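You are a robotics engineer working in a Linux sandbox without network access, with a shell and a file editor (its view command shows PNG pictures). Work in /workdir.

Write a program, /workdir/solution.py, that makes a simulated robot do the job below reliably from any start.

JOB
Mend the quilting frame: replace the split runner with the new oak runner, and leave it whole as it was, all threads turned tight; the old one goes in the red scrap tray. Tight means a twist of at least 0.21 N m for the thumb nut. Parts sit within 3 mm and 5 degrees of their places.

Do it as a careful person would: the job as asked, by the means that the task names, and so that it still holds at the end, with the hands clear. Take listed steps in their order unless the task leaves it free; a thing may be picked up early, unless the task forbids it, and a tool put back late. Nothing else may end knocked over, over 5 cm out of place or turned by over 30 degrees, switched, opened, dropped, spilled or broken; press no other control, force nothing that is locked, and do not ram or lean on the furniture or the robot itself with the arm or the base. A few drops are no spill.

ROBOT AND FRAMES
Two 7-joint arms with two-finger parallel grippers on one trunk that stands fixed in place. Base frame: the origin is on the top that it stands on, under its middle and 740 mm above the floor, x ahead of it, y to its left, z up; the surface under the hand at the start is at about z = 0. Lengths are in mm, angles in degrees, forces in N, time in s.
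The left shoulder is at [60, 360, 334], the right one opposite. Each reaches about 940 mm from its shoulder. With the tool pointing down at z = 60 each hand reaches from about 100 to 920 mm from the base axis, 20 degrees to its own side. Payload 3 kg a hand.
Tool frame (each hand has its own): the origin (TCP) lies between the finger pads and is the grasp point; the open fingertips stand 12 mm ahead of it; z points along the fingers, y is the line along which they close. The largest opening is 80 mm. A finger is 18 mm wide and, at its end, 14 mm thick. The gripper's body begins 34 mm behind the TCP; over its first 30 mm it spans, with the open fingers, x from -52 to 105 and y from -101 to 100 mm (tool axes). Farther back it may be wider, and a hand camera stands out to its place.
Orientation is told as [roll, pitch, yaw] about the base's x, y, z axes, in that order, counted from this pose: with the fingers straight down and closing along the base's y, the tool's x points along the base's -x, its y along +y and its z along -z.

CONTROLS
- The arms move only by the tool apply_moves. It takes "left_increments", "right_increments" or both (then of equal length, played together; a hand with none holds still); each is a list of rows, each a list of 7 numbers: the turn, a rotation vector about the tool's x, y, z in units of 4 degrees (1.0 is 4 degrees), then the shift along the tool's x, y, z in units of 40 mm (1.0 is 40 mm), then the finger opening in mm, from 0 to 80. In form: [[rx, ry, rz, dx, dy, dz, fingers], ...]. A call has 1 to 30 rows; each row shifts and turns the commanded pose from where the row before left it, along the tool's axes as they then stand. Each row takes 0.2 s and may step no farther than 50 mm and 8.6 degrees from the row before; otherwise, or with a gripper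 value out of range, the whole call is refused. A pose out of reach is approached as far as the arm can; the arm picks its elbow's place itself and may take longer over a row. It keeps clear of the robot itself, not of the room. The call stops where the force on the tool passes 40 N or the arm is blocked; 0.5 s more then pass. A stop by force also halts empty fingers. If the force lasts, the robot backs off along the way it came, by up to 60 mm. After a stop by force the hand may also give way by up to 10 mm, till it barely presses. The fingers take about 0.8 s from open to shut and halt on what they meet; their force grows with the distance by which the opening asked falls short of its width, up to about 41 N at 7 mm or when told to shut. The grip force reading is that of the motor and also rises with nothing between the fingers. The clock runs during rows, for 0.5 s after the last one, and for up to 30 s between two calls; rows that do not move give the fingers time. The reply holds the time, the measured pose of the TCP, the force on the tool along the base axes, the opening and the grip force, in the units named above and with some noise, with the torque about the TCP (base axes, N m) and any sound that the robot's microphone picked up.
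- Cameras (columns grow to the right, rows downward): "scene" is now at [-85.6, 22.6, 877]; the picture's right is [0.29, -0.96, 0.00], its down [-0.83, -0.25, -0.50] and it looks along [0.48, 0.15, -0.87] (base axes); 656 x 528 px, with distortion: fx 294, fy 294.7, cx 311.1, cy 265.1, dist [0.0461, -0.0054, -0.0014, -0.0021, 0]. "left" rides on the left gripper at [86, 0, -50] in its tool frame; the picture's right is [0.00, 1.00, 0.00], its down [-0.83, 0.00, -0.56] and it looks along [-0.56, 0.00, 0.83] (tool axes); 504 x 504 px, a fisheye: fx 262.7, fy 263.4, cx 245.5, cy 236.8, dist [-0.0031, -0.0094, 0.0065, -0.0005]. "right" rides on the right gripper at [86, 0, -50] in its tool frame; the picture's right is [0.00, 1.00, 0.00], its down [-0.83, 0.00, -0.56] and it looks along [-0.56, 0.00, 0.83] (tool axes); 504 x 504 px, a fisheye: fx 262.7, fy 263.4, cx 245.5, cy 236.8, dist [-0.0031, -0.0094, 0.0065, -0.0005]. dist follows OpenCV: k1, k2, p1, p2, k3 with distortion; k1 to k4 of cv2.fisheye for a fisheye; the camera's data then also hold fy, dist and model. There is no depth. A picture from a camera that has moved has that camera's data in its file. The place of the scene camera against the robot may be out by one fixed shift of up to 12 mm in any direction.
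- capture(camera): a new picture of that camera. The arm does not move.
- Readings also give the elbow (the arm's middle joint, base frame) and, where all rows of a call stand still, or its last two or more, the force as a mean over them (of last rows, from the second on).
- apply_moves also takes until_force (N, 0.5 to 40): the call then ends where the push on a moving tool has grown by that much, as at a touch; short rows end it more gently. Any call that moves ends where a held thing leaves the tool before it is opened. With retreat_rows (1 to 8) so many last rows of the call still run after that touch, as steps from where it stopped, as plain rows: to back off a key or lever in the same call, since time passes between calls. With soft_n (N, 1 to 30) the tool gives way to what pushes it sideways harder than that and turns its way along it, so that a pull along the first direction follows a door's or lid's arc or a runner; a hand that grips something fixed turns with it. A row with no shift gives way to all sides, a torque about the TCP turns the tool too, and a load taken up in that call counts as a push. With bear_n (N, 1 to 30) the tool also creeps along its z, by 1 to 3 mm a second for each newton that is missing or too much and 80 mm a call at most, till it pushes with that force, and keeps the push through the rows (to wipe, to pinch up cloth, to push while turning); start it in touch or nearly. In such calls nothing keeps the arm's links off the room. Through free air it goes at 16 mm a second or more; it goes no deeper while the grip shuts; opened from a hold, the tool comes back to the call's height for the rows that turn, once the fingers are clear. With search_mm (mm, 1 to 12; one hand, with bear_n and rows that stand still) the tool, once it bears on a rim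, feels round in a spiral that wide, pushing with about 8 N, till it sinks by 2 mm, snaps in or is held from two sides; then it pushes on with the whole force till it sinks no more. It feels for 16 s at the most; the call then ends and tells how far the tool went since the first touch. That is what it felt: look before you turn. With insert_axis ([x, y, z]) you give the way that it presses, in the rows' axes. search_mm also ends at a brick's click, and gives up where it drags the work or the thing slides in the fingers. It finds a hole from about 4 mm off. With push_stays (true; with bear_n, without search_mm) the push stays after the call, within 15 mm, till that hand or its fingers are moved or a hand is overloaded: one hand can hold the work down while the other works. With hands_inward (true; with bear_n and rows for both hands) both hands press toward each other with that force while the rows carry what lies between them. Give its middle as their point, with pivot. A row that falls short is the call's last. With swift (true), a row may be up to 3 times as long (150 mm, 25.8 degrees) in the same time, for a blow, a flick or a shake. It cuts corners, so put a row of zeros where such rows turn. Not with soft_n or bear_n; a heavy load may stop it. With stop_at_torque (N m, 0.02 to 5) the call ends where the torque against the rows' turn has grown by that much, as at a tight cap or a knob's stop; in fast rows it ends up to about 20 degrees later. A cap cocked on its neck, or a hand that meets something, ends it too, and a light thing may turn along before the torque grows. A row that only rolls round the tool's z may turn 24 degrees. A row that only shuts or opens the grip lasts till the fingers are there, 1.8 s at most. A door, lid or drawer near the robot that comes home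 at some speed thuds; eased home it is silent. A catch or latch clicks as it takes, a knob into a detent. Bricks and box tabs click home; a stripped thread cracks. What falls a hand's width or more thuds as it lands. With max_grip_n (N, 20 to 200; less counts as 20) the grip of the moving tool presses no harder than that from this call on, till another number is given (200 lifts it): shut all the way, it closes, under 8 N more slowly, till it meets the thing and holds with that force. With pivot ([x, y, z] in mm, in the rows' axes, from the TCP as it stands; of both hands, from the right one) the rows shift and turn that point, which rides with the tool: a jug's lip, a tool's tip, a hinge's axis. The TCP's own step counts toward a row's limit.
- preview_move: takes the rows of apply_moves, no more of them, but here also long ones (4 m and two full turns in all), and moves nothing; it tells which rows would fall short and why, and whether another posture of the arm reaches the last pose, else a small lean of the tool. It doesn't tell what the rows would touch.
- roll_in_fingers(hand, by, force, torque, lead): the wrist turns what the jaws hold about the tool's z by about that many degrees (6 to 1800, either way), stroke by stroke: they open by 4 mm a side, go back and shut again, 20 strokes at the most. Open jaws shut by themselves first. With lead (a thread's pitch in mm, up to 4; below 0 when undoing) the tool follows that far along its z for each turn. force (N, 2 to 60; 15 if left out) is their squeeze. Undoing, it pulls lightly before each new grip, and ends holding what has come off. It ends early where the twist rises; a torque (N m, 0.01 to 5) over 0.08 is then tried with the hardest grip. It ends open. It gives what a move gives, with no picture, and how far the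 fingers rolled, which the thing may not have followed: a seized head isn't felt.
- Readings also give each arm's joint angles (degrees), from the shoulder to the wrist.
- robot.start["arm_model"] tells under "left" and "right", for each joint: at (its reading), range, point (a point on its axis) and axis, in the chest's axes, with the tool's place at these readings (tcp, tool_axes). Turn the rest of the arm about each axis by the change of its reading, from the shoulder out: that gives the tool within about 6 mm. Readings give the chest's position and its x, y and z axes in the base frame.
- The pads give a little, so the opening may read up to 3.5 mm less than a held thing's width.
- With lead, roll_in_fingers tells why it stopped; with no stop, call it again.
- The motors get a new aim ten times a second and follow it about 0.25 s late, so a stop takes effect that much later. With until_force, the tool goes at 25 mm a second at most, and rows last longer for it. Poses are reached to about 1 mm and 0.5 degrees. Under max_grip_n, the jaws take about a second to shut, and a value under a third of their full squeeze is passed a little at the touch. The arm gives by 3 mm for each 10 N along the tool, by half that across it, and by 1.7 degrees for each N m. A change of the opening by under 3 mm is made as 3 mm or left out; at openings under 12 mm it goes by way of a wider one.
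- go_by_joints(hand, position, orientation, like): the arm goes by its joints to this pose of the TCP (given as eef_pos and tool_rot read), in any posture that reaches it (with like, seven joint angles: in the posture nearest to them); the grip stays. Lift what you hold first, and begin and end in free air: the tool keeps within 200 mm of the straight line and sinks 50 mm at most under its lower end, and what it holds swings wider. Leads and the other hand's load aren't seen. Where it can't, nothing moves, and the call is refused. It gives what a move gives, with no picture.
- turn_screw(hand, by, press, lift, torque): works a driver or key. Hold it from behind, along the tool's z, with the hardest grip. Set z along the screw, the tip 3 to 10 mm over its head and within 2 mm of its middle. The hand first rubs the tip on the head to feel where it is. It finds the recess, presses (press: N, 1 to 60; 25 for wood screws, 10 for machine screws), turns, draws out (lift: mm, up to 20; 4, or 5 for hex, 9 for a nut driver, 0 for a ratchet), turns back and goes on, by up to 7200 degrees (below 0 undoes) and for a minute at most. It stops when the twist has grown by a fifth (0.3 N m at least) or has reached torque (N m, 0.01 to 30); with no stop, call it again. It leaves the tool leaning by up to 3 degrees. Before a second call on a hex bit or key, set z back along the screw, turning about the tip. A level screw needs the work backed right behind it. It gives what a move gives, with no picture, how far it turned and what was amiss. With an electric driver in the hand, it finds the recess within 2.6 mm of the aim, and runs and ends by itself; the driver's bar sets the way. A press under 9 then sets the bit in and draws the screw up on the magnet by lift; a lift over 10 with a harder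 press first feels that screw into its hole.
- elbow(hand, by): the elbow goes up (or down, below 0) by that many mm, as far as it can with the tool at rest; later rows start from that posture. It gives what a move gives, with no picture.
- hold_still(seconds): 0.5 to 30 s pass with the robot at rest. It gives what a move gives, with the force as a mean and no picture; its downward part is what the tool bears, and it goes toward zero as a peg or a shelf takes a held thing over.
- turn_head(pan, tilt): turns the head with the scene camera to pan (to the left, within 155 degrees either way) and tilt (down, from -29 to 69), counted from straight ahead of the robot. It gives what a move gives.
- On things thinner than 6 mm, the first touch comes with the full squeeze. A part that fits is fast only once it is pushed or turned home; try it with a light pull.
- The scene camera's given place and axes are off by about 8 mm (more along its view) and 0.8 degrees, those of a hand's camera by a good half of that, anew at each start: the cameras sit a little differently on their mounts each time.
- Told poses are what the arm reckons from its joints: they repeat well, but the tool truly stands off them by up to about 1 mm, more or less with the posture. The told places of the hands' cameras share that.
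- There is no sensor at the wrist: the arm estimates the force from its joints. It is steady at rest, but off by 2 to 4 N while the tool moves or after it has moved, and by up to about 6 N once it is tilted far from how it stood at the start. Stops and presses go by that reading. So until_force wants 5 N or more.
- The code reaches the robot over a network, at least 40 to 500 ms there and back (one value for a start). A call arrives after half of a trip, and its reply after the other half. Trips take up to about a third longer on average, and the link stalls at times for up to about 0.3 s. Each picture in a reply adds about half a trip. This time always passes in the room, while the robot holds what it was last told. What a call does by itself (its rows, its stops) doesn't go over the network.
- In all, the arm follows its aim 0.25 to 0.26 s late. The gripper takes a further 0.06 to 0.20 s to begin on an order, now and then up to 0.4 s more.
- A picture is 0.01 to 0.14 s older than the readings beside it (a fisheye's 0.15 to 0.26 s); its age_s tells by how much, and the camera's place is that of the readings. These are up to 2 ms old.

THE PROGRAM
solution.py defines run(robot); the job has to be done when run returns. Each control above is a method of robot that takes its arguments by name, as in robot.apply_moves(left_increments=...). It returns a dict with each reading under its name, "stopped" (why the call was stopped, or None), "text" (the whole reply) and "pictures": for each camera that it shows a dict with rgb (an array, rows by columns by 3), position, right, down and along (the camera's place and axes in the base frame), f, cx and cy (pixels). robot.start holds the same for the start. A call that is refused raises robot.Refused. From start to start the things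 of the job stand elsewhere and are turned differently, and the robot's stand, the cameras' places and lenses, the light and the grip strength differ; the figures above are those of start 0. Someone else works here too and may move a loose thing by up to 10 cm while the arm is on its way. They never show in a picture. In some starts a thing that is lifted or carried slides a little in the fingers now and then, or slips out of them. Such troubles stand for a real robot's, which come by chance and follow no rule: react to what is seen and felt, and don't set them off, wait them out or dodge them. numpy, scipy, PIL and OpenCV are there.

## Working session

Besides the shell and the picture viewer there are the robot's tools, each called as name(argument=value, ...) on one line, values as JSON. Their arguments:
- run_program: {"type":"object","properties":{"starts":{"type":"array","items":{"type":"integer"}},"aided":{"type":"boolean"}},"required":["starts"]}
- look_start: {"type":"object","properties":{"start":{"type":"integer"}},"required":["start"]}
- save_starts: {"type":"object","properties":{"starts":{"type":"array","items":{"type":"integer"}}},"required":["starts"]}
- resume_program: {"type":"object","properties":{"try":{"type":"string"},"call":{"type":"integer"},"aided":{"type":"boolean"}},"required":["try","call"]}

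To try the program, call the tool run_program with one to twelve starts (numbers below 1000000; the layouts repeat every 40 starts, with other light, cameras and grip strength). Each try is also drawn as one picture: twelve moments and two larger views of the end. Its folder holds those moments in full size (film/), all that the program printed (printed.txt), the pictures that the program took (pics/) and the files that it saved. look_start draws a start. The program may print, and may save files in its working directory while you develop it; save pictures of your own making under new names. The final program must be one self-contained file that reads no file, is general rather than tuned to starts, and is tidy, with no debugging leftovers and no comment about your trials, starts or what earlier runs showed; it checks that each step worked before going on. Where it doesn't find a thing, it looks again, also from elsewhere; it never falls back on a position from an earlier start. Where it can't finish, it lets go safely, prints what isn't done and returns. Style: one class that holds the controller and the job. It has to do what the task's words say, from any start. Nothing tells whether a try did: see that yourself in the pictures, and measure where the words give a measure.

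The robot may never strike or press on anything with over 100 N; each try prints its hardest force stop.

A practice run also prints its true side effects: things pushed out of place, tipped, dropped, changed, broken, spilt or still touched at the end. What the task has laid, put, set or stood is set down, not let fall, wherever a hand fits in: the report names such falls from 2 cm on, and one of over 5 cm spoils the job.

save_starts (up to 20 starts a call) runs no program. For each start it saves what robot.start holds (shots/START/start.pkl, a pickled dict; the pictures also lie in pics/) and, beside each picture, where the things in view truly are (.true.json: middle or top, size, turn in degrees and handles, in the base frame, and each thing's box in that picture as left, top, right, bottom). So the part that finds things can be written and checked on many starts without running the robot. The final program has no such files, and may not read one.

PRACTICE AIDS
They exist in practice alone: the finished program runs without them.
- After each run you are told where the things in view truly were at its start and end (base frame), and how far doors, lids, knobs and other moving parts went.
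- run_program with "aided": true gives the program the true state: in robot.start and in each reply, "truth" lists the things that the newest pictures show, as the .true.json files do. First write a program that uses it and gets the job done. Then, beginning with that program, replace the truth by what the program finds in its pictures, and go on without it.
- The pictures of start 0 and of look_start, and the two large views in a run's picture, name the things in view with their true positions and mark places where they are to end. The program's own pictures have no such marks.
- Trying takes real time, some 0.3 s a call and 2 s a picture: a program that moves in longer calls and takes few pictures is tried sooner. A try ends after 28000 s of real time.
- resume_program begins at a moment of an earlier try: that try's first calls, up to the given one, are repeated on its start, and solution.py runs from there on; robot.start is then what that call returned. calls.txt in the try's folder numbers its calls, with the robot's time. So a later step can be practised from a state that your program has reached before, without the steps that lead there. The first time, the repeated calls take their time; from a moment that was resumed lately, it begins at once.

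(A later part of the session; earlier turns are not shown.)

```bash
cd /workdir/dev; sed -n 1,520p src/b_job.py
```

```text
# ---------------------------------------------------------------- the robot and the job

HANDS = {'right': 1, 'left': -1}
TRAVEL = 150.0                  # height of the TCP between places
REACH = (310.0, 770.0)          # from the shoulder, with the fingers down
WRIST = (-197.0, 103.0)         # the part of the last joint's range that is used
REST = (15.0, 330.0, 560.0)     # azimuth outward, distance from the shoulder and height of a resting hand
OPEN, AJAR = 44.0, 38.0         # openings of the fingers: to come down round a part, and to turn past a nut
PITCH = 1.25                    # of the thread
THREAD_TOP = 89.7               # height of a nut's underside where it leaves the thread
STROKE = 300.0                  # of the wrist
TIGHT = 0.26                    # N m: the twist that a nut has to be seen to hold; 0.21 is asked for
SQUEEZE, FULL = 32.0, 200.0     # N: grips; the lesser slips over a tight nut before the frame would turn
MAP_MIDDLE, MAP_HALF, MAP_CELL = np.array([400.0, 50.0]), 130, 5.0
LEVEL = (10, 10, 1.5, 0.1, 0.1, 5)      # how far the six numbers of a fit may go for a thing that lies flat
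LOOSE = (10, 10, 8, 1, 1, 5)
FLAT = (10, 10, 0.1, 0.1, 0.1, 5)
FAR = (20, 20, 5, 0.5, 0.5, 5)
FALLEN = (10, 10, 10, 6, 10, 5)
IN_FINGERS = (2, 1, 5, 0.7, 5, 1.5)

HAND_POINTS = np.array([(x, s * y, z) for s in SIDES for xs, ys, z in
                        [((-9, 9), (22, 36), -12), ((-12, 12), (62,), 15), ((-35, -12, 12, 35), (101,), 34),
                         ((-40, 45), (30, 55, 80), 34), ((-60, -80, -105), (35,), 34), ((52, -105), (10,), 34),
                         ((0,), (70,), 34)] for x in xs for y in ys], float)


def footprint(form):
    x, y = np.meshgrid(np.linspace(-1, 1, max(3, int(form.half[0] / 12))), (-1, 1))
    return np.c_[x.ravel() * form.half[0], y.ravel() * form.half[1], np.zeros(x.size)]


def raised(matrix, z):
    """The same pose at height z."""
    return pose(z=z - matrix[2, 3]) @ matrix


def levelled(matrix, z):
    return pose(*matrix[:2, 3], z, heading(matrix))


def apart(first, second):
    return np.linalg.norm(first[:2, 3] - second[:2, 3])


def distance_from(mask):
    return MAP_CELL * cv2.distanceTransform((~mask).astype(np.uint8), cv2.DIST_L2, 5).clip(0, 999)


def without_specks(mask):
    return cv2.morphologyEx(mask.astype(np.uint8), cv2.MORPH_OPEN, np.ones((5, 5))) > 0


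def part(name, form, seat=None):
    """A part is mounted at its seat on the stand, is held with a grip, or lies at its pose; it waits on its spot."""
    return SimpleNamespace(name=name, form=form, seat=seat, mounted=seat is not None, pose=None, spot=None,
                           grip=None, looks=None, first_looks=None, lost=False, fallen=False)


class FrameMender:
    """Drives the two arms through the repair, finding everything in the cameras' pictures."""

    def __init__(self, robot):
        self.robot = robot
        self.state = dict(robot.start)
        chest = np.array(self.state['chest position'])
        self.shoulder = {hand: chest + self.state['arm_model'][hand]['point'][0] for hand in HANDS}
        self.aim = {hand: self.reading(hand) for hand in HANDS}
        self.opening = {hand: min(80.0, self.state[hand + '_grip_width']) for hand in HANDS}
        self.held = dict.fromkeys(HANDS)
        self.resting = dict.fromkeys(HANDS, False)
        self.correction = {camera: np.zeros(6) for camera in ('scene', *HANDS)}
        self.mount = {hand: np.linalg.inv(self.reading(hand)) @ view_of(self.state['pictures'][hand], np.zeros(6)).told
                      for hand in HANDS}
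        self.bias = {hand: np.eye(4) for hand in HANDS}
        self.calibrated = set()

        self.nuts = [part(f'thumb nut {k + 1}', NUT, pose(s * STUD_X, t * STUD_Y, STRETCHER_TOP))
                     for k, (s, t) in enumerate(product(SIDES, SIDES))]
        self.stretchers = [part(f'stretcher {k + 1}', STRETCHER, pose(s * STUD_X, 0, RUNNER_TOP, 90))
                           for k, s in enumerate(SIDES)]
        self.sound = part('sound runner', RUNNER, pose(0, STUD_Y, FOOT_TOP))
        self.split = part('split runner', SPLIT_RUNNER, pose(0, -STUD_Y, FOOT_TOP))
        self.new = part('new runner', RUNNER, self.split.seat)
        self.new.mounted = False
        self.tray = part('scrap tray', TRAY)
        self.parts = [*self.nuts, *self.stretchers, self.sound, self.split, self.new, self.tray]
        self.stand = None
        self.maps = None
        self.slid = []
        self.shunned = []

    # ------------------------------------------------------------ arms

    def call(self, name, **arguments):
        reply = getattr(self.robot, name)(**arguments)
        self.state.update(reply)
        return reply

    def reading(self, hand):
        roll, pitch, yaw = self.state[hand + '_tool_rot']
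        return pose(*self.state[hand + '_eef_pos'], yaw, pitch, roll)

    def tool(self, hand):
        """The hand's pose, in agreement with its camera."""
        return self.reading(hand) @ self.bias[hand]

    def check_hold(self, hand):
        """Raises if a held part is no longer between the fingers."""
        thing = self.held[hand]
        if thing is not None and abs(self.state[hand + '_grip_width'] - 2 * thing.form.half[1]) > 4.5:
            self.let_go(hand, 0)
            thing.lost = True
            raise RuntimeError(f'{thing.name} slipped out of the fingers')

    def play(self, hand, steps, **options):
        """Plays steps, each six numbers of a nudge and an opening. Tells whether they ran to their end."""
        self.resting[hand] = False
        for first in range(0, len(steps), 30):
            some = np.array(steps[first:first + 30], float)
            rows = np.c_[some[:, 3:6] * [-1, 1, -1] / 4, some[:, :3] * [-1, 1, -1] / 40, some[:, 6]]
            reply = self.call('apply_moves', **{hand + '_increments': rows.tolist()}, **options)
            self.opening[hand] = some[-1, 6]
            for step in some:
                self.aim[hand] = self.aim[hand] @ nudge(step)
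            miss = difference(self.aim[hand], self.reading(hand))
            stopped = reply['stopped'] or np.linalg.norm(miss[:3]) > 6 or np.linalg.norm(miss[3:]) > 4
            if stopped:
                self.aim[hand] = self.reading(hand)
            self.check_hold(hand)
            if stopped:
                return False
        return True

    def pause(self, hand, opening=None, **options):
        """Stands still for a row, or till the fingers are at a new opening."""
        return self.play(hand, [[0] * 6 + [self.opening[hand] if opening is None else opening]], **options)

    def shift(self, hand, change, pace=25.0, **options):
        """Nudges the aim along a straight line, by pace mm a row at the most."""
        count = int(max(1, np.ceil(np.linalg.norm(change[:3]) / pace), np.ceil(np.linalg.norm(change[3:]) / 7)))
        path = [nudge(np.asarray(change) * k / count) for k in range(count + 1)]
        return self.play(hand, [[*difference(a, b), self.opening[hand]] for a, b in zip(path, path[1:])], **options)

    def glide(self, hand, target, pace=25.0, **options):
        return self.shift(hand, difference(self.aim[hand], target @ np.linalg.inv(self.bias[hand])), pace, **options)

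    def rise(self, hand, by, pace=25.0, **options):
        return self.shift(hand, difference(self.aim[hand], pose(z=by) @ self.aim[hand]), pace, **options)

    def settle(self, hand, target):
        """Goes to a pose nearby and works off what the joints' friction leaves."""
        self.glide(hand, target, 12.0)
        for _ in range(4):
            error = difference(self.tool(hand), target)
            if np.linalg.norm(error[:2]) < 0.3 and abs(error[5]) < 0.14:
                break
            self.shift(hand, 0.7 * error)

    def touch_down(self, hand, lowest, force=5.0):
        """Lowers the hand gently till it meets something or its TCP is at lowest; gives the height reached."""
        self.rise(hand, lowest - self.tool(hand)[2, 3], 3.0, until_force=force)
        return self.tool(hand)[2, 3]

    def station(self, hand, tool):
        """A level hand's azimuth and distance from its shoulder, its height and its last joint's angle."""
        x, y = tool[:2, 3] - self.shoulder[hand][:2]
        azimuth = np.degrees(np.arctan2(y, x))
        middle = np.mean(WRIST)
        wrist = middle + wrap(HANDS[hand] * (azimuth - heading(tool)) - middle)
        return np.array([azimuth, np.hypot(x, y), tool[2, 3], wrist])

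    def at_station(self, hand, station):
        azimuth, radius, z, wrist = station
        x, y = self.shoulder[hand][:2] + radius * np.array([np.cos(np.radians(azimuth)), np.sin(np.radians(azimuth))])
        return pose(x, y, z, azimuth - HANDS[hand] * wrist)

    def swing(self, hand, station):
        """Goes by the joints to a station, with the elbow up in the arm's own plane."""
        azimuth, radius, z, wrist = station
        out, up = radius - 88, z + 207 - self.shoulder[hand][2]
        upper, fore, span = np.hypot(316, 82.5), np.hypot(384, 82.5), np.hypot(out, up)
        elbow, lean = np.degrees(np.arccos(np.clip([(upper ** 2 + fore ** 2 - span ** 2) / (2 * upper * fore),
                                                    (upper ** 2 + span ** 2 - fore ** 2) / (2 * upper * span)], -1, 1)))
        second, fourth = 75.4 - np.degrees(np.arctan2(up, out)) - lean, 206.8 - elbow
        like = np.array([HANDS[hand] * azimuth, second, 0, fourth, 0, 180 - second - fourth, wrist])
        target = self.at_station(hand, station)
        try:
            reply = self.call('go_by_joints', hand=hand, position=target[:3, 3].tolist(),
                              orientation=[0.0, 0.0, float(heading(target))], like=like.tolist())
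        except self.robot.Refused:
            return False
        self.resting[hand] = False
        self.aim[hand] = self.reading(hand) if reply['stopped'] else target
        self.check_hold(hand)
        return not reply['stopped']

    def route(self, hand, start, end, detour):
        """The stations by which the hand and its load keep clearest of what is tall; a detour goes higher."""
        obstacles, thing = self.obstacles(), self.held[hand]
        load = np.empty((0, 3)) if thing is None else carry(thing.grip, footprint(thing.form))

        def cost(stations):
            legs = [np.linspace(a, b, 12) for a, b in zip([start, *stations], stations)]
            tools = [self.at_station(hand, station) for station in np.vstack(legs)]
            gaps = [self.gap(carry(tool, np.vstack([HAND_POINTS, load])), obstacles) for tool in tools]
            return np.maximum(0, 25 - np.array(gaps)).sum() + 5 * len(stations)

        routes = [] if detour else [[end]]
        for share, radius in product((0, 0.5, 1), (420, 560) if detour else (None, 420, 560)):
            hub = start + share * (end - start)
            hub[1:3] = radius or hub[1], hub[2] + 60 * detour
            routes.append([np.r_[hub[:3], start[3]], np.r_[hub[:3], end[3]], end])
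        return min(routes, key=cost)

    def lift(self, hand):
        height = self.tool(hand)[2, 3]
        return height > TRAVEL - 5 or self.rise(hand, TRAVEL - height)

    def go(self, hand, end):
        """Lifts a hand and brings it to a station, by another way if the first fails."""
        for detour in range(3):
            self.lift(hand)
            start = self.station(hand, self.tool(hand))
            if all(self.swing(hand, station) for station in self.route(hand, start, end, detour)):
                return
        raise RuntimeError(f'the {hand} arm found no way')

    def travel(self, hand, target):
        """Brings a hand over the things on the table to a level pose that is no lower than TRAVEL."""
        for other in HANDS:
            if other != hand:
                self.rest(other)
        self.lift(hand)
        target = levelled(target, max(TRAVEL, target[2, 3]))
        start, end = self.station(hand, self.tool(hand)), self.station(hand, target)
        near = np.linalg.norm(target[:3, 3] - self.tool(hand)[:3, 3]) < 100 and abs(end[3] - start[3]) < 30
        if not (near and self.glide(hand, target)):
            self.go(hand, end)

    def rest(self, hand):
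        """Puts an arm up and to its own side, out of the other's way and of the scene camera's view."""
        if not self.resting[hand]:
            self.go(hand, np.array([-HANDS[hand] * REST[0], *REST[1:], 0.0]))
            self.resting[hand] = True

    # ------------------------------------------------------------ room to work

    def where(self, thing, stand=None):
        return (self.stand if stand is None else stand) @ thing.seat if thing.mounted else thing.pose

    def obstacles(self, without=(), stand=None, frame=True):
        """The upright solids round the work: robot, frame, loose things and the spots kept for them."""
        stand = self.stand if stand is None else stand
        placed = [(solid(33, 33, 0, 900, round_=True), np.eye(4)), (solid(76, 76, 0, 108, round_=True), np.eye(4))]
        placed += [(solid(95, 95, 0, 420, round_=True), pose(*shoulder[:2])) for shoulder in self.shoulder.values()]
        placed += self.shunned
        if frame and stand is not None:
            placed += [(body, stand) for body in STAND.solids]
        for thing in self.parts:
            if any(thing is other for other in without):
                continue
            lies = thing.grip is None and (frame and stand is not None if thing.mounted else thing.pose is not None)
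            places = [self.where(thing, stand) if lies and not thing.lost else None, thing.spot]
            placed += [(thing.form.solids[0], matrix) for matrix in places if matrix is not None]
        middles = np.array([carry(matrix, body.middle) for body, matrix in placed])
        halves = np.array([body.half for body, _ in placed])
        return SimpleNamespace(middle=middles[:, :2], half=halves[:, :2], top=middles[:, 2] + halves[:, 2],
                               axes=np.array([matrix[:2, :2] for _, matrix in placed]),
                               round=np.array([body.round for body, _ in placed]))

    def on_map(self, name, points):
        cells = np.round((points[:, :2] - MAP_MIDDLE) / MAP_CELL).astype(int).clip(-MAP_HALF, MAP_HALF) + MAP_HALF
        return getattr(self.maps, name)[cells[:, 1], cells[:, 0]]

    def gap(self, points, obstacles):
        """The least level distance of the points from anything that stands as high as they are."""
        local = np.einsum('pki,kij->pkj', points[:, None, :2] - obstacles.middle, obstacles.axes)
        over = np.abs(local) - obstacles.half
        distance = np.where(obstacles.round, np.linalg.norm(local, axis=2) - obstacles.half[:, 0],
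                            np.linalg.norm(over.clip(0), axis=2) + over.max(2).clip(None, 0))
        gap = np.where(points[:, 2:] < obstacles.top + 2, distance, 999).min()
        if self.maps is not None:
            for name, height in (('clutter', 70), ('tall', 300)):
                gap = min(gap, np.where(points[:, 2] < height, self.on_map(name, points), 999).min())
        return gap

    def strain(self, hand, tool, obstacles, margin=10.0, any_wrist=False):
        """By how many mm a hand's pose is out of reach or too near to something; 0 if it is good."""
        _, radius, _, wrist = self.station(hand, tool)
        place, shoulder = tool[:2, 3], self.shoulder[hand][:2]
        other = next(self.shoulder[name][:2] for name in HANDS if name != hand)
        nearest = shoulder + (place - shoulder) * np.clip(-shoulder @ (place - shoulder) / radius ** 2, 0, 1)
        parked = other + REST[1] * np.array([np.cos(np.radians(REST[0])), HANDS[hand] * np.sin(np.radians(REST[0]))])
        excess = [REACH[0] - radius, radius - REACH[1], 245 - np.linalg.norm(place - other),
                  170 - np.linalg.norm(place - parked),
                  105 - np.linalg.norm(nearest), 2 * (margin - self.gap(carry(tool, HAND_POINTS), obstacles))]
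        if not any_wrist:
            excess += [10 * (WRIST[0] - wrist), 10 * (wrist - WRIST[1])]
        return np.maximum(0, excess).sum()

    def goals(self, thing, target, stand=None):
        """The poses that a part may take at its 'seat', its 'spot' or in the 'tray', each with a cost."""
        stand = self.stand if stand is None else stand
        if target == 'tray':
            place = self.tray.pose @ pose(z=4)
        else:
            place = stand @ thing.seat if target == 'seat' else thing.spot
        if thing.form is not NUT:
            reversed_cost = 6 if thing.form is STRETCHER and target == 'seat' else 0
            return [(place, 0), (place @ pose(yaw=180), reversed_cost)]
        outward = np.degrees(np.arctan2(*(place[:2, 3] - stand[:2, 3])[::-1]))
        return [(pose(*place[:3, 3], outward + turn), abs(turn) / 100 * (target == 'seat'))
                for turn in range(-180, 180, 30)]

    def wrist_way(self, hand, tool):
        return abs(self.station(hand, tool)[3] - self.state[hand + '_joint angles'][6])

    def best_goal(self, hand, grip, goals, obstacles):
        """The cost of the goal that a hand best brings a part to, and that goal."""
        hold = np.linalg.inv(grip)
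        return min(((cost + self.strain(hand, goal @ hold, obstacles) + self.wrist_way(hand, goal @ hold) / 500, goal)
                    for goal, cost in goals), key=lambda option: option[0])

    def best_grip(self, thing, source, goals, obstacles):
        """The hand and grip with which a part is best taken at source and brought to one of the goals."""
        offsets = [offset for offset in (0, 20, -20, 40, -40, 60, -60)
                   if offset == 0 or abs(offset) <= thing.form.half[0] - 90]
        depth = 19 if thing.form.height > 16 else 15
        options = []
        for hand, offset in product(HANDS, offsets):
            cost = abs(offset) / 15 + (0 if hand in self.calibrated else 1) + 0.2 * self.resting[hand]
            if options and cost >= min(option.cost for option in options):
                continue
            if thing.form is NUT:
                tools = [pose(*source[:2, 3], source[2, 3] + depth, yaw) for yaw in range(0, 360, 30)]
                grips = [pose(z=-depth)] * len(tools)
                if thing.mounted:
                    cost += max(self.strain(hand, tool, obstacles, any_wrist=True) for tool in tools)
            else:
                grips = [pose(offset, 0, -depth, yaw) for yaw in (0, 180)]
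                tools = [source @ np.linalg.inv(grip) for grip in grips]
            onward = [self.best_goal(hand, grip, goals, obstacles)[0] if goals else 0 for grip in grips[:2]]
            for k, (tool, grip) in enumerate(zip(tools, grips)):
                own = self.strain(hand, tool, obstacles) + self.wrist_way(hand, tool) / 500
                options.append(SimpleNamespace(hand=hand, tool=tool, grip=grip, cost=cost + own + onward[k % 2]))
        return min(options, key=lambda option: option.cost)

    def keep_spot(self, thing, hands=HANDS):
        """Chooses bare table near the frame, with room for the hand, on which a part is to wait."""
        seat, obstacles, outline_ = self.stand @ thing.seat, self.obstacles([thing]), footprint(thing.form)
        grid = np.array(list(product(range(-440, 441, 20), repeat=2))) + self.stand[:2, 3]
        grid = grid[self.on_map('bare', grid) >= 35]
        costs = np.linalg.norm(grid - seat[:2, 3], axis=1) / 100
        yaws = (0,) if thing.form is NUT else heading(seat) + np.arange(0, 180, 22.5)
        best = (np.inf, None)
        for index in np.argsort(costs):
            if costs[index] >= best[0]:
                break
            for yaw in yaws:
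                thing.spot = pose(*grid[index], 0, yaw)
                points = carry(thing.spot, outline_)
                beyond = self.on_map('beyond', points).max()
                cost = (costs[index] + beyond / 30 + max(0, beyond - 80) / 3
                        + max(0, 25 - self.on_map('bare', points).min()) + max(0, 45 - self.gap(points, obstacles)))
                if cost < best[0]:
                    goals = self.goals(thing, 'spot')
                    cost += min(self.strain(hand, goal @ pose(z=15), obstacles, 25.0)
                                + 3 * (hand not in self.calibrated)
                                for hand in hands for goal, _ in goals[::len(goals) // 4 or 1])
                    best = min(best, (cost, thing.spot), key=lambda option: option[0])
        thing.spot = best[1]
        if best[0] > 50:
            raise RuntimeError(f'there is no room to lay {thing.name} down')

    def job_strain(self, stand):
        """How awkward the whole job would be with the frame standing so."""
        total, gone = 0.0, []
        for thing in (*self.nuts, *self.stretchers, self.split):
            gone.append(thing)
            goals = self.goals(thing, 'tray', stand) if thing is self.split else []
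            total += self.best_grip(thing, stand @ thing.seat, goals, self.obstacles([*gone, self.tray], stand)).cost
        obstacles = self.obstacles([*gone, self.new], stand)
        return total + self.best_grip(self.new, self.new.pose, self.goals(self.new, 'seat', stand), obstacles).cost

    def best_slide(self, stand, axis, distance):
        """The bar, and the grip on it, by which the frame is best slid along one of its axes."""
        end = stand @ nudge(distance * np.eye(6)[axis])
        bars = self.stretchers if axis == 0 else (self.sound, self.split, self.new)
        bars = [bar for bar in bars if bar.mounted]
        if not bars:
            return SimpleNamespace(cost=np.inf)
        obstacles, options = self.obstacles(frame=False), []
        for bar, hand, yaw in product(bars, HANDS, (0, 180)):
            grip = pose(z=-19 if axis else -15, yaw=yaw)
            tools = [place @ bar.seat @ np.linalg.inv(grip) for place in (stand, end)]
            wrists = [self.station(hand, tool)[3] for tool in tools]
            cost = sum(self.strain(hand, tool, obstacles) for tool in tools) + 100 * (abs(wrists[0] - wrists[1]) > 90)
            cost += (bar.seat[axis, 3] * distance < 0) + 2 * (hand not in self.calibrated)
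            options.append(SimpleNamespace(bar=bar, hand=hand, tool=tools[0], grip=grip, cost=cost))
        best = min(options, key=lambda option: option.cost)
        rim = np.vstack([carry(pose(0, s * STUD_Y, FOOT_TOP), footprint(RUNNER)) for s in SIDES]
                        + [carry(pose(x, 0, 0, yaw), footprint(STRETCHER) * [1, 1.3, 1])
                           for x, yaw in ((-STUD_X, 90), (0, 0), (STUD_X, 90))])
        gaps = [self.gap(carry(stand @ nudge(way * np.eye(6)[axis]), rim), obstacles)
                for way in np.linspace(0, distance, 8)]
        best.cost += 5 * max(0, min(20, gaps[0] - 2) - min(gaps))
        best.cost += max(0, self.on_map('beyond', carry(end, rim)).max() - 130)
        return best

    def plan_slides(self, strain):
        """The shortest slides of the frame, each (axis, distance), that leave little strain for where it then stands."""
        def effort(slides):
            return sum(4 + abs(distance) / 40 for _, distance in slides)

        steps = [d for d in range(-210, 211, 30) if d]
        plans = [[]] + [[(axis, d)] for axis in (0, 1) for d in steps]
        plans += [[(axis, a), (1 - axis, b)] for axis in (0, 1) for a in steps for b in steps]
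        best = (np.inf, [])
        for slides in sorted(plans, key=effort):
            cost, stand = effort(slides), self.stand
            if cost + 4 >= best[0]:
                break
            for axis, distance in slides:
                cost += self.best_slide(stand, axis, distance).cost
                stand = stand @ nudge(distance * np.eye(6)[axis])
            if cost + 4 < best[0]:
                best = min(best, (cost + strain(stand), slides), key=lambda option: option[0])
        return best[1]

    # ------------------------------------------------------------ seeing

    def frame_model(self):
        return [(STAND, np.eye(4))] + [(thing.form, thing.seat) for thing in self.parts if thing.mounted]

    def look(self, hand):
        """A view from a hand's camera; it also follows what the hand holds."""
        self.pause(hand)
        view = view_of(self.call('capture', camera=hand)['pictures'][hand], self.correction[hand])
        view.hand = view.told @ np.linalg.inv(self.mount[hand])
        self.bias[hand] = np.linalg.inv(self.reading(hand)) @ view.hand
        view.blocks = [(hand_solids(self.state[hand + '_grip_width']), view.hand)]
        thing = self.held[hand]
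        if thing is not None:
            self.follow(view, thing)
            view.blocks.append((thing.form.solids, view.hand @ thing.grip))
        return view

    def follow(self, view, thing):
        """Measures how a held part sits in the fingers: once as it is taken, and then by how its look changes."""
        model, to_hand = [(thing.form, np.eye(4))], np.linalg.inv(view.hand)
        if thing.looks is None:
            spread = (0.3, 1, 0.6, 0.1, 0.1, 1) if thing.form is NUT else (3, 2, 0.5, 0.5, 0.5, 2)
            thing.grip = to_hand @ fit([view], model, view.hand @ thing.grip, spread, (2, 2, 1, 0.5)).pose
            thing.looks = to_hand @ fit([view], model, view.hand @ thing.grip, IN_FINGERS, (1, 0.5, 0.5)).pose
            thing.first_looks = thing.looks
            return
        before, prior = view.hand @ thing.looks, view.hand @ thing.first_looks
        result = fit([view], model, before, IN_FINGERS, (2, 1, 0.5, 0.5), prior)
        points = seen_edges(view, model, result.pose)[:, :3]
        moves = project(view, carry(result.pose, points)) - project(view, carry(before, points))
        if result.score > 0.55 and np.percentile(np.linalg.norm(moves, axis=1), 80) < 0.8:
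            return
        starts = [view.hand @ pose(0, 0, z, 0, pitch) @ thing.looks for z, pitch in product((0, -3, -6), (-8, 0, 8))]
        results = [fit([view], model, start, IN_FINGERS, (5, 5, 3, 2, 1, 0.5), prior) for start in starts]
        looks = to_hand @ max([result] + results, key=lambda found: found.score * found.support).pose
        thing.grip, thing.looks = looks @ np.linalg.inv(thing.looks) @ thing.grip, looks

    def behind(self, view, model):
        """The view, less what these parts of the frame cover in it."""
        blocks = [(form.solids, self.stand @ seat) for form, seat in model]
        return SimpleNamespace(**{**vars(view), 'blocks': view.blocks + blocks})

    def recognise(self, view, model, guess, radius, cell, turn=40, spread=LEVEL, allowed=lambda place: True):
        """The best fit of a model within radius of a guess, and turn degrees of its heading."""
        extent = max(np.abs(seat[:2, 3]).max() + form.half[0] for form, seat in model)
        yaws = [0] if turn == 0 else np.arange(-turn, turn + 1e-6, 100 * cell / extent)
        starts = [guess] + search(view, model, guess[:3, 3], radius, heading(guess) + np.array(yaws), cell, 4)
        results = [fit([view], model, start, spread, (cell + 1, cell + 1, 2, 1, 1)) for start in starts]
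        return max(results, key=lambda found: found.score * found.support * allowed(found.pose)
                   * (1.25 if apart(found.pose, guess) < 8 else 1))

    def see_frame(self, view, radius=130):
        """Finds the frame, as far as it is built, in a hand's view."""
        model = self.frame_model()
        result = fit([view], model, levelled(self.stand, 0), LEVEL, (3, 2, 1, 1))
        if result.score < 0.72 or apart(result.pose, self.stand) > 3:
            result = self.recognise(view, model, levelled(self.stand, 0), radius, 2.5)
        if result.score < 0.6 or result.support < 40:
            return False
        self.stand = levelled(result.pose, result.pose[2, 3])
        return True

    def unclaimed(self, thing, place):
        """Whether a place is none at which another part of the same size is known to be."""
        likes = [other for other in self.parts if other is not thing and other.grip is None and not other.lost
                 and np.array_equal(other.form.half, thing.form.half) and self.where(other) is not None]
        return all(np.any(np.abs(difference(self.where(other), place)[:3]) > thing.form.half * [1.5, 1.5, 1.2])
                   for other in likes)

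    def is_red(self, view, place):
        """Whether it is red inside the rim of a tray at this place."""
        edges = moved(place, seen_edges(view, [(TRAY, np.eye(4))], place))
        inside = (edges[:, :3] + 12 * edges[:, 6:9])[edges[:, 2] > place[2, 3] + 10]
        colours = sample(view.image, project(view, inside)[None])[0] if len(inside) else np.zeros((1, 3))
        return np.mean(colours[:, 0] > 1.8 * colours[:, 1]) > 0.6

    def see_loose(self, view, thing, radius=130, turn=40):
        """Finds a part that is neither mounted nor held."""
        def allowed(place):
            return self.is_red(view, place) if thing is self.tray else self.unclaimed(thing, place)

        view, far = self.behind(view, self.frame_model()), not hasattr(view, 'hand')
        cell, spread = (4.0, FAR) if far else (2.0, FLAT if thing is self.tray else LEVEL)
        guess = thing.pose if thing.fallen else levelled(thing.pose, 0)
        result = self.recognise(view, [(thing.form, np.eye(4))], guess, radius, cell, 0 if thing.form is NUT else turn,
                                spread, allowed)
        if (result.score < (0.62 if far or thing is self.tray else 0.7) or result.doubt[:2].max() > 0.8 * cell
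```

```bash
cd /workdir/dev; sed -n 520,1100p src/b_job.py
```

```text
        if (result.score < (0.62 if far or thing is self.tray else 0.7) or result.doubt[:2].max() > 0.8 * cell
                or result.support < (16 if thing.form is NUT else 30) or not allowed(result.pose)):
            return False
        thing.pose = result.pose if thing.fallen else levelled(result.pose, 0 if far else result.pose[2, 3])
        return True

    def see_mounted(self, view, thing, spread=(1, 1, 3, 2, 2, 0.5)):
        """The fit of one part on the frame, by itself."""
        others = [(other.form, other.seat) for other in self.parts if other.mounted and other is not thing]
        return fit([self.behind(view, others)], [(thing.form, np.eye(4))], self.where(thing), spread, (2, 2, 1, 1))

    def sits(self, view, thing):
        """Whether a part is seen at its seat."""
        result = self.see_mounted(view, thing)
        error = difference(self.where(thing), result.pose)
        return (result.score > 0.5 and np.linalg.norm(error[:3]) < 2.5
                and (thing.form is NUT or np.abs(error[3:]).max() < 2))

    def studs(self, view):
        """The stand's pose by the studs and the nuts on them, for the bars have play."""
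        fast = [(form, seat) for form, seat in self.frame_model() if form is STAND or form is NUT]
        bars = [(form, seat) for form, seat in self.frame_model() if form is not STAND and form is not NUT]
        result = fit([self.behind(view, bars)], fast, self.stand, (0.4, 0.4, 0.1, 0.01, 0.01, 0.15), (1, 0.7, 0.7))
        return levelled(result.pose, self.stand[2, 3])

    def vantage(self, place, z, yaws, hands=HANDS):
        """The hand and pose nearest to above a place from which it can look."""
        obstacles, shifts = self.obstacles(), range(-160, 161, 40)
        options = [(np.hypot(x, y) / 20 + 3 * (hand not in self.calibrated), hand, pose(*place + [x, y], z, yaw))
                   for hand, yaw, x, y in product(hands, yaws, shifts, shifts)]
        return min(options, key=lambda option: option[0] + self.strain(*option[1:], obstacles, 20.0))[1:]

    def calibrate(self, hand):
        """Finds how a hand's camera truly sits, from views of the frame from four sides."""
        views, matches, mounts = [], [], []
        first, height = self.station(hand, self.stand)[0] - HANDS[hand] * (WRIST[1] - 15), 0.0
        for k, (side, z) in enumerate([(0, 230), (70, 180), (-70, 180), (0, 230), (70, 200)]):
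            yaw = first + HANDS[hand] * 67.5 * k
            place = carry(pose(*self.stand[:2, 3], 0, yaw), [0, side, 0])[:2]
            self.travel(hand, self.vantage(place, z, [yaw], [hand])[1])
            view = self.look(hand)
            mounts.append(difference(self.mount[hand], np.linalg.inv(self.reading(hand)) @ view.told))
            for z in height + np.array([0, 7, -7, 14, -14, 21, -21]):
                found = self.recognise(view, self.frame_model(), raised(self.stand, z), 130, 3.0, spread=LOOSE)
                found = fit([view], self.frame_model(), found.pose, LOOSE, (3, 2, 1, 1))
                if found.score > 0.68:
                    break
            else:
                continue
            height = found.pose[2, 3]
            if views and apart(found.pose, self.stand) > 30:
                views, matches = [], []
            self.stand = levelled(found.pose, 0)
            if self.split.mounted and not self.calibrated and self.redness(view, found.pose) < 0:
                self.stand, found.pose = self.stand @ pose(yaw=180), found.pose @ pose(yaw=180)
            views.append(view)
            matches.append(match(view, self.frame_model(), found.pose, 1))
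        if len(views) < 4:
            return False
        prior, stand, correction = self.stand, self.stand, self.correction[hand]
        for widen in (4, 1, 0, 0, 0):
            matches = [SimpleNamespace(**{**vars(m), 'window': np.full(len(m.window), 1.5 * widen)}) if widen
                       else match(m.view, self.frame_model(), stand, 1) for m in matches]
            result = solve(matches, stand, prior, (30, 30, 0.1, 0.05, 0.05, 5), correction)
            stand, correction = result.pose, result.correction
            for view in views:
                view.camera = view.told @ nudge(correction)
        if result.score < 0.7:
            return False
        self.stand, self.correction[hand] = levelled(stand, 0), correction
        self.mount[hand] = self.mount[hand] @ nudge(np.mean(mounts, 0))
        self.calibrated.add(hand)
        return True

    def redness(self, view, stand):
        """How much redder the runner taken for the sound one is than that taken for the split one, which is grey."""
        top = np.array([(x, y, 18) for x in range(-80, 81, 8) for y in (-12.5, -6, 6, 12.5)])
        colours = [sample(view.image, project(view, carry(stand @ bar.seat, top))[None])[0]
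                   for bar in (self.sound, self.split)]
        sound, split = (np.median((colour[:, 0] + 10) / (colour[:, 1] + 10)) for colour in colours)
        return sound - split

    def ready(self, hand):
        if hand not in self.calibrated and not any(self.calibrate(hand) for _ in range(3)):
            raise RuntimeError(f'the {hand} camera could not be checked against the frame')

    def scene_view(self):
        for hand in HANDS:
            self.rest(hand)
        return view_of(self.call('capture', camera='scene')['pictures']['scene'], self.correction['scene'])

    def find_frame(self):
        """Looks for the frame all over the table with the scene camera, turning the head if need be."""
        pan, tilt = self.state['head pan, tilt']
        for turn in (0, 30, -30):
            if turn:
                self.call('turn_head', pan=pan + turn, tilt=tilt)
            guess = pose(*MAP_MIDDLE) if self.stand is None else levelled(self.stand, 0)
            result = self.recognise(self.scene_view(), self.frame_model(), guess, 480, 4.0, 90, FAR)
            if result.score > 0.55:
                self.stand = levelled(result.pose, 0)
                return
        raise RuntimeError('the frame was not found')

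    def overlook(self, place, z, yaws):
        """A view from above a place."""
        hand, tool = self.vantage(place, z, yaws)
        self.ready(hand)
        self.travel(hand, tool)
        return self.look(hand)

    def sight(self, thing=None):
        """Finds a loose part, or the frame, from high above it, and from other sides and places if need be."""
        for attempt, shift in enumerate([(0, 0), (0, 0), (200, 0), (0, 200), (0, -200), (-200, 0), (0, 0)]):
            if attempt == 6:
                if thing is None:
                    self.find_frame()
                else:
                    self.see_loose(self.scene_view(), thing, 480, 90)
            place = self.stand if thing is None else thing.pose
            view = self.overlook(place[:2, 3] + shift, 240, heading(place) + 90 * attempt + np.array([0, 180]))
            if self.see_frame(view, 250) if thing is None else self.see_loose(view, thing, 280, 90):
                return view
        raise RuntimeError(f'{"the frame" if thing is None else thing.name} was not found')

    def find_lost(self, thing):
        """Finds a part that has slipped out, at whatever height it has come to rest, by views from two sides."""
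        model, nut = [(thing.form, np.eye(4))], thing.form is NUT
        yaws = [0] if nut else heading(thing.pose) + np.arange(-90, 90, 250 / thing.form.half[0])
        for attempt, shift in enumerate([(0, 0), (0, 0), (200, 0), (0, 200), (0, -200), (-200, 0)]):
            middle, views = thing.pose[:2, 3] + shift, []
            for side in (0, 90):
                views.append(self.overlook(middle, 220, heading(thing.pose) + 45 * attempt + side + np.array([0, 180])))
                self.see_frame(views[-1], 30)
            views = [self.behind(view, self.frame_model()) for view in views]
            results = []
            for view, z in product(views, (0, 14, 28, 42, 55, 68, 82, 94)):
                for start in search(view, model, np.r_[middle, z], 170, yaws, 2.5, 5 if nut else 2):
                    start = fit([view], model, start, FALLEN, (4, 3, 2)).pose
                    results.append(fit(views, model, start, FALLEN, (5, 4, 2, 1, 1)))
            results = [found for found in results if found.pose[2, 3] > -4 and self.unclaimed(thing, found.pose)]
            best = max(results, key=lambda found: found.score ** 2 * found.support, default=None)
            if best is not None and best.score > 0.65 and best.support > (24 if nut else 60):
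                thing.pose, thing.lost = best.pose, False
                thing.fallen = best.pose[2, 3] > 2.5
                return
        raise RuntimeError(f'{thing.name} was not found again')

    def survey(self):
        """Takes stock with the scene camera: the new runner, the tray, and where the table is bare."""
        view, model = self.scene_view(), self.frame_model()
        found = self.recognise(view, model, self.stand, 130, 4.0, spread=FAR)
        if apart(found.pose, self.stand) < 45 and not self.correction['scene'].any():
            matches = [match(view, model, found.pose, 4)]
            matches[0].window = 4 * matches[0].window
            self.correction['scene'] = solve(matches, self.stand, self.stand, [0.1] * 6, np.zeros(6)).correction
            view.camera = view.told @ nudge(self.correction['scene'])
        elif apart(found.pose, self.stand) > 20 and found.score > 0.55:
            self.stand = levelled(found.pose, 0)
        for thing in (self.tray, self.new):
            thing.pose = pose(*MAP_MIDDLE) if thing.pose is None else thing.pose
            if not self.see_loose(view, thing, 480, 90):
                self.sight(thing)
        maps = self.chart(view)
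        if self.maps is not None:
            maps.beyond = self.maps.beyond
        self.maps = maps

    def chart(self, view):
        """Maps of the table: distances from what isn't bare table, from clutter, from tall things; and beyond the work."""
        colours, known = plan_view(view, MAP_MIDDLE, MAP_HALF, MAP_CELL, 0)
        axis = np.arange(-MAP_HALF, MAP_HALF + 1) * MAP_CELL
        points = np.stack([*np.meshgrid(axis + MAP_MIDDLE[0], axis + MAP_MIDDLE[1]), np.zeros(known.shape)], -1).reshape(-1, 3)
        eye = view.camera[:3, 3]
        rays = unit(points - eye)
        limbs = [(np.zeros(3), np.array([0, 0, 150.0]), 70)]
        for hand, shoulder in self.shoulder.items():
            elbow, tip = np.array(self.state[hand + '_elbow']), self.tool(hand)[:3, 3]
            limbs += [(shoulder * [1, 1, 0], shoulder, 140), (shoulder, elbow, 110), (elbow, tip + [0, 0, 200], 110),
                      (tip + [0, 0, 200], tip + [0, 0, 50], 135)]
        for first, second, radius in limbs:
            for centre in np.linspace(first, second, 8):
                known &= (np.linalg.norm(np.cross(centre - eye, rays), axis=1) > radius).reshape(known.shape)
        things = [(form.solids, self.stand @ seat) for form, seat in self.frame_model()]
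        things += [(thing.form.solids, thing.pose) for thing in self.parts if not thing.mounted and thing.pose is not None]
        covered = np.any([hidden(eye, points, matrix, solids, 14) for solids, matrix in things], 0).reshape(known.shape)
        known &= ~covered

        level = np.log(cv2.GaussianBlur(colours, (0, 0), 1.0) + 10)
        hue, light = level[..., 0] - level[..., 1], level.mean(2)
        near = np.linalg.norm(points[:, :2] - self.stand[:2, 3], axis=1).reshape(known.shape) < 350
        wood = known & near & (hue > np.median(hue[known & near & (hue > 0.2)]) - 0.1)
        hue, light = hue - np.median(hue[wood]), light - np.median(light[wood])
        mat = without_specks((hue < -0.45) & (light < 0.1) & (level[..., 1] > level[..., 2]))
        corners = np.vstack([carry(matrix, footprint(SimpleNamespace(half=solids[0].half))) for solids, matrix in things])
        corners = np.vstack([corners[:, :2], points[(mat & known).ravel(), :2], [(0, 0)]])
        work = np.zeros(known.shape, np.uint8)
        cv2.fillConvexPoly(work, cv2.convexHull(((corners - MAP_MIDDLE) / MAP_CELL + MAP_HALF).astype(np.int32)), 1)

        known_wood = known & (distance_from(mat) > 10)
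        strange = without_specks(known_wood & (np.abs(hue) > 0.13))
        other = without_specks(known_wood & ((np.abs(hue) > 0.09) | (light < -0.35)))
        tall = strange & (distance_from(without_specks(strange & (light > 0.15))) < 40)
        return SimpleNamespace(bare=distance_from(other | ~known), clutter=distance_from(strange) - distance_from(~strange),
                               tall=distance_from(tall) - distance_from(~tall), beyond=distance_from(work > 0))

    # ------------------------------------------------------------ taking and laying down

    def let_go(self, hand, z):
        """Opens the fingers and notes the part as lying at height z."""
        thing, self.held[hand] = self.held[hand], None
        thing.pose = levelled(self.tool(hand) @ thing.grip, z)
        thing.grip = thing.looks = None
        self.pause(hand, 2 * thing.form.half[1] + 7)

    def locate(self, view, thing):
        """Where a part is by a close view, or None."""
        if not thing.mounted:
            return thing.pose if self.see_loose(view, thing) else None
        if not self.see_frame(view):
            return None
        result = self.see_mounted(view, thing, (1, 1, 0.1, 0.05, 0.05, 0.5))
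        return levelled(result.pose, result.pose[2, 3])

    def approach(self, thing, choose):
        """Brings the open fingers round a part, looking again on the way; choose gives the grip for where it is."""
        choice = choose()
        for _ in range(8):
            hand = choice.hand
            self.ready(hand)
            place, tool = self.where(thing), self.tool(hand)
            if apart(tool, choice.tool) > 25 or abs(wrap(heading(tool) - heading(choice.tool))) > 15:
                self.travel(hand, choice.tool)
            self.pause(hand, OPEN)
            over = choice.tool[2, 3] + (50 if choice.tool[2, 3] > 90 else 60)
            near = self.tool(hand)[2, 3] < over + 10
            found = self.locate(self.look(hand), thing)
            if found is None and thing.fallen:
                self.find_lost(thing)
            elif found is None:
                self.sight(None if thing.mounted else thing)
            if found is None or apart(found, place) > 8 or (
                    thing.form is not NUT and abs(wrap(heading(found) - heading(place))) > 4):
                self.lift(hand)
                choice = choose()
                continue
            if thing.form is NUT:
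                found = pose(*found[:3, 3], heading(choice.tool))
            choice.tool, choice.found = found @ np.linalg.inv(choice.grip), found
            if not near:
                self.glide(hand, raised(choice.tool, over))
                continue
            self.settle(hand, raised(choice.tool, found[2, 3] + thing.form.height + 17))
            if self.touch_down(hand, choice.tool[2, 3], 8.0) < choice.tool[2, 3] + 2:
                return choice
            self.lift(hand)
        raise RuntimeError(f'the fingers could not be brought round {thing.name}')

    def take(self, thing, target):
        """Picks a part up, off the frame or the table, for a target. Gives the hand that holds it."""
        def choose(stand=None):
            obstacles = self.obstacles([thing, self.tray] if target == 'tray' else [thing], stand)
            return self.best_grip(thing, self.where(thing), self.goals(thing, target, stand), obstacles)

        if target == 'spot':
            self.check_spot(thing)
        if thing.lost:
            self.find_lost(thing)
            if not thing.fallen and choose().cost > 25:
                self.make_room(lambda stand: choose(stand).cost)
        choice = self.approach(thing, choose)
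        hand = choice.hand
        if thing.mounted and thing.form is NUT:
            self.unscrew(hand, thing)
            thing.grip = pose(z=self.where(thing)[2, 3] - self.tool(hand)[2, 3])
        else:
            self.pause(hand, 0, max_grip_n=FULL)
            thing.grip = np.linalg.inv(self.tool(hand)) @ choice.found
        self.held[hand], thing.mounted, thing.fallen = thing, False, False
        self.look(hand)
        bottom = (self.tool(hand) @ thing.grip)[2, 3]
        self.rise(hand, max(12, STUD_TOP + 6 - bottom) if bottom > 20 else 12, 5.0)
        self.lift(hand)
        return hand

    def check_spot(self, thing, hands=HANDS):
        """Chooses another spot for a part if it has none, or something has come near to it."""
        if thing.spot is None or self.gap(carry(thing.spot, footprint(thing.form)), self.obstacles([thing])) < 20:
            self.keep_spot(thing, hands)

    def lay_down(self, hand, target):
        """Sets the held part down on its spot or in the tray."""
        thing = self.held[hand]
        if target == 'tray':
            self.peek(hand, target, lambda view: self.see_loose(view, self.tray))
        else:
            self.check_spot(thing, [hand])
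        goal = self.best_goal(hand, thing.grip, self.goals(thing, target), self.obstacles([thing, self.tray]))[1]
        self.travel(hand, goal @ np.linalg.inv(thing.grip))
        self.look(hand)
        tool = goal @ np.linalg.inv(thing.grip)
        self.glide(hand, raised(tool, self.tool(hand)[2, 3]))
        self.rise(hand, tool[2, 3] + 10 - self.tool(hand)[2, 3], 5.0, until_force=12.0)
        height = self.touch_down(hand, tool[2, 3] - 6) - tool[2, 3]
        if height > 3:
            self.look(hand)
            tool = goal @ np.linalg.inv(thing.grip)
            height = self.touch_down(hand, tool[2, 3] - 6, 9.0) - tool[2, 3]
        if not -4.5 < height < 3:
            if target == 'spot':
                self.shunned.append((thing.form.solids[0], thing.spot))
            self.lift(hand)
            raise RuntimeError(f'there was no bare ground under {thing.name}')
        self.let_go(hand, goal[2, 3])
        self.rise(hand, 60)
        thing.fallen, thing.spot = target == 'tray', None
        if not self.see_loose(self.look(hand), thing, 40) or apart(thing.pose, goal) > 15:
            thing.lost = True
            self.find_lost(thing)
            if target == 'tray' and np.any(np.abs(difference(goal, thing.pose)[:3]) > [25, 30, 4]):
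                raise RuntimeError(f'{thing.name} does not lie in the tray')

    def peek(self, hand, target, see):
        """Looks past the held part at where it is to go, till that is seen where the hand expects it."""
        thing = self.held[hand]
        back, height = (50, TRAVEL + 40) if target == 'tray' else (0, TRAVEL)
        for attempt in range(6):
            obstacles = self.obstacles([thing, self.tray])
            goal = self.best_goal(hand, thing.grip, self.goals(thing, target), obstacles)[1]
            above = levelled(goal @ np.linalg.inv(thing.grip), height + 20 * attempt)
            stops = [above @ pose(-back, s * (0 if thing.form is NUT else 120)) for s in SIDES]
            stops.sort(key=lambda stop: self.strain(hand, stop, obstacles) + apart(stop, self.stand) / 50)
            self.travel(hand, stops[0])
            view = self.look(hand)
            if see(view) and min(apart(goal, other) for other, _ in self.goals(thing, target)) < 15:
                return view
        raise RuntimeError(f'the place for {thing.name} was not found')

    def put_on(self, hand):
        """Lowers the held part over its stud or studs, lets go and checks that it sits."""
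        thing = self.held[hand]
        stand = self.studs(self.peek(hand, 'seat', self.see_frame))
        goal = self.best_goal(hand, thing.grip, self.goals(thing, 'seat', stand), self.obstacles([thing]))[1]
        above = raised(goal, stand[2, 3] + STUD_TOP + 4)
        if thing.form is not NUT:
            self.glide(hand, pose(z=20) @ above @ np.linalg.inv(thing.grip))
        self.glide(hand, above @ np.linalg.inv(thing.grip), 12.0)
        if not self.see_frame(self.look(hand)) or apart(self.stand, stand) > 2:
            raise RuntimeError('the frame has moved')
        self.settle(hand, above @ np.linalg.inv(thing.grip))
        home = (goal @ np.linalg.inv(thing.grip))[2, 3]
        if all(self.touch_down(hand, home - 5, force) > home + 2 for force in (5.0, 9.0)):
            self.rise(hand, STUD_TOP + 6 - (self.tool(hand) @ thing.grip)[2, 3], 5.0)
            raise RuntimeError(f'{thing.name} did not go onto the studs')
        self.let_go(hand, goal[2, 3])
        thing.mounted, thing.spot = True, None
        if not self.seen_sitting(hand, thing):
            thing.mounted, thing.lost = False, True
            raise RuntimeError(f'{thing.name} does not sit in its place')

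    def seen_sitting(self, hand, thing):
        """Lifts the hand off a part and checks its seat, by a second view if the first leaves doubt."""
        self.pause(hand, OPEN)
        self.lift(hand)
        view = self.look(hand)
        if self.see_frame(view) and self.sits(view, thing):
            return True
        view = self.overlook(self.where(thing)[:2, 3], TRAVEL + 30, heading(self.tool(hand)) + np.array([90, -90]))
        return self.see_frame(view) and self.sits(view, thing)

    def transfer(self, thing, target):
        """Brings a part to its 'spot', its 'seat' or the 'tray'."""
        hand = next((hand for hand in HANDS if self.held[hand] is thing), None) or self.take(thing, target)
        if target == 'seat':
            self.put_on(hand)
        else:
            self.lay_down(hand, target)

    # ------------------------------------------------------------ threads

    def turns(self, angle, climb, opening):
        """The steps that turn the hand about its own axis and lift it, by whole tenths of a mm."""
        count = max(1, int(np.ceil(abs(angle) / 25 - 0.02)))
        climbs = np.diff(np.round(np.linspace(0, climb, count + 1), 1))
        return [[0, 0, step, 0, 0, angle / count, opening] for step in climbs]

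    def stroke(self, hand, nut, angle, squeeze):
        """Lets go of a nut, winds the wrist back, shuts on it again and turns it, anticlockwise seen from above."""
        wrist = self.state[hand + '_joint angles'][6]
        room = WRIST[1] - wrist if angle * HANDS[hand] < 0 else wrist - WRIST[0]
        back = np.sign(angle) * np.clip(abs(angle) - room, 0, STROKE)
        start = nut.seat[2, 3]
        end = np.clip(start + PITCH * angle / 360, STRETCHER_TOP, THREAD_TOP)
        sag = self.stand[2, 3] + start + 16 - self.tool(hand)[2, 3]
        steps = [[0] * 6 + [AJAR]] + self.turns(-back, sag, AJAR) + [[0] * 6 + [AJAR], [0] * 6 + [0]]
        if not self.play(hand, steps + self.turns(angle, end - start, 0), swift=True, max_grip_n=squeeze):
            self.pause(hand, OPEN)
            self.lift(hand)
            raise RuntimeError(f'the hand was stopped while it turned {nut.name}')
        nut.seat = raised(nut.seat, end)

    def unscrew(self, hand, nut):
        """Turns the nut between the fingers off its thread, with a turn to spare, and keeps hold of it."""
        for _ in range(int(np.ceil(((THREAD_TOP - nut.seat[2, 3]) / PITCH + 1) * 360 / STROKE))):
            self.stroke(hand, nut, STROKE, FULL)
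        if self.see_mounted(self.look(hand), nut, (2, 2, 1, 0.1, 0.1, 1)).score < 0.4:
            self.pause(hand, OPEN)
            self.lift(hand)
            nut.seat = raised(nut.seat, STRETCHER_TOP)
            raise RuntimeError(f'{nut.name} has not come up its thread')

    def held_twist(self, hand):
        """Opens the fingers and gives the twist that they had on the nut."""
        self.pause(hand)
        loaded = self.state[hand + '_ft_torque'][2]
        self.pause(hand, AJAR)
        return loaded - self.state[hand + '_ft_torque'][2]

    def tighten(self, nut):
        """Runs a nut down its stud, and turns it on in short strokes till it is felt to hold the twist."""
        hand = self.approach(nut, lambda: self.best_grip(nut, self.where(nut), [], self.obstacles([nut]))).hand
        while nut.seat[2, 3] > STRETCHER_TOP:
            left = (nut.seat[2, 3] - STRETCHER_TOP) / PITCH * 360
            self.stroke(hand, nut, -min(STROKE, left + 30), SQUEEZE)
        for angle in (8, 8, 8, 8, 8, 120) * 5:
            self.stroke(hand, nut, -angle, SQUEEZE)
            twist = self.held_twist(hand)
            if twist >= TIGHT:
                break
        if not self.seen_sitting(hand, nut) or twist < TIGHT:
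            raise RuntimeError(f'{nut.name} did not come tight')
        print(f'{nut.name} holds {twist:.2f} N m')

    # ------------------------------------------------------------ the job

    def slide(self, axis, distance):
        """Slides the whole frame along one of its own axes, held by the middle of a bar, and notes how far."""
        bar = self.best_slide(self.stand, axis, distance).bar

        def choose():
            choice = self.best_slide(self.stand, axis, distance)
            choice.tool = self.stand @ bar.seat @ np.linalg.inv(choice.grip)
            return choice

        hand = self.approach(bar, choose).hand
        self.pause(hand, 0, max_grip_n=FULL)
        start, way = self.tool(hand), self.stand[:3, axis]
        self.glide(hand, pose(*(distance * way)) @ start, 7.0)
        gone = (self.tool(hand)[:3, 3] - start[:3, 3]) @ way
        self.stand = pose(*(gone * way)) @ self.stand
        if self.slid and self.slid[-1][0] == axis:
            gone += self.slid.pop()[1]
        if abs(gone) > 10:
            self.slid.append((axis, gone))
        self.pause(hand, OPEN)
        self.sight()

    def make_room(self, strain):
        for axis, distance in self.plan_slides(strain):
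            self.slide(axis, distance)

    def prepare(self):
        """Finds everything, slides the frame to where the hands can get at it, and keeps spots for its parts."""
        self.find_frame()
        self.ready(self.vantage(self.stand[:2, 3], 230, range(0, 360, 90))[0])
        self.survey()
        self.make_room(self.job_strain)
        if self.slid:
            self.survey()
        for thing in self.stretchers + self.nuts:
            self.keep_spot(thing)

    def slide_back(self):
        for axis, distance in self.slid[::-1]:
            self.slide(axis, -distance)
        if self.slid:
            raise RuntimeError('the frame did not slide all the way back')

    def steps(self):
        """The job as a list of (what is to be done, method, its arguments)."""
        steps = [('find the work', self.prepare, ())]
        steps += [(f'take {thing.name} off', self.transfer, (thing, 'spot')) for thing in self.nuts + self.stretchers]
        steps += [('put the split runner in the scrap tray', self.transfer, (self.split, 'tray'))]
        steps += [(f'put {bar.name} on', self.transfer, (bar, 'seat')) for bar in [self.new] + self.stretchers]
        for nut in self.nuts:
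            steps += [(f'put {nut.name} on', self.transfer, (nut, 'seat')), (f'tighten {nut.name}', self.tighten, (nut,))]
        return steps + [('leave the frame where it stood', self.slide_back, ())]

    def attempt(self, method, *arguments, times=5):
        """Does a step, again if it goes wrong. Tells whether it was done."""
        for _ in range(times):
            try:
                method(*arguments)
                return True
            except (RuntimeError, self.robot.Refused) as trouble:
                print(f'Setback: {trouble}.')
        return False

    def work(self):
        steps = self.steps()
        while steps and self.attempt(steps[0][1], *steps[0][2]):
            steps.pop(0)
        for hand in HANDS:
            if self.held[hand] is not None:
                self.attempt(self.transfer, self.held[hand], 'spot', times=3)
        for hand in HANDS:
            self.attempt(self.rest, hand, times=2)
        print('Not done: ' + '; '.join(step[0] for step in steps) + '.' if steps else 'The frame is mended.')


def run(robot):
    FrameMender(robot).work()
```

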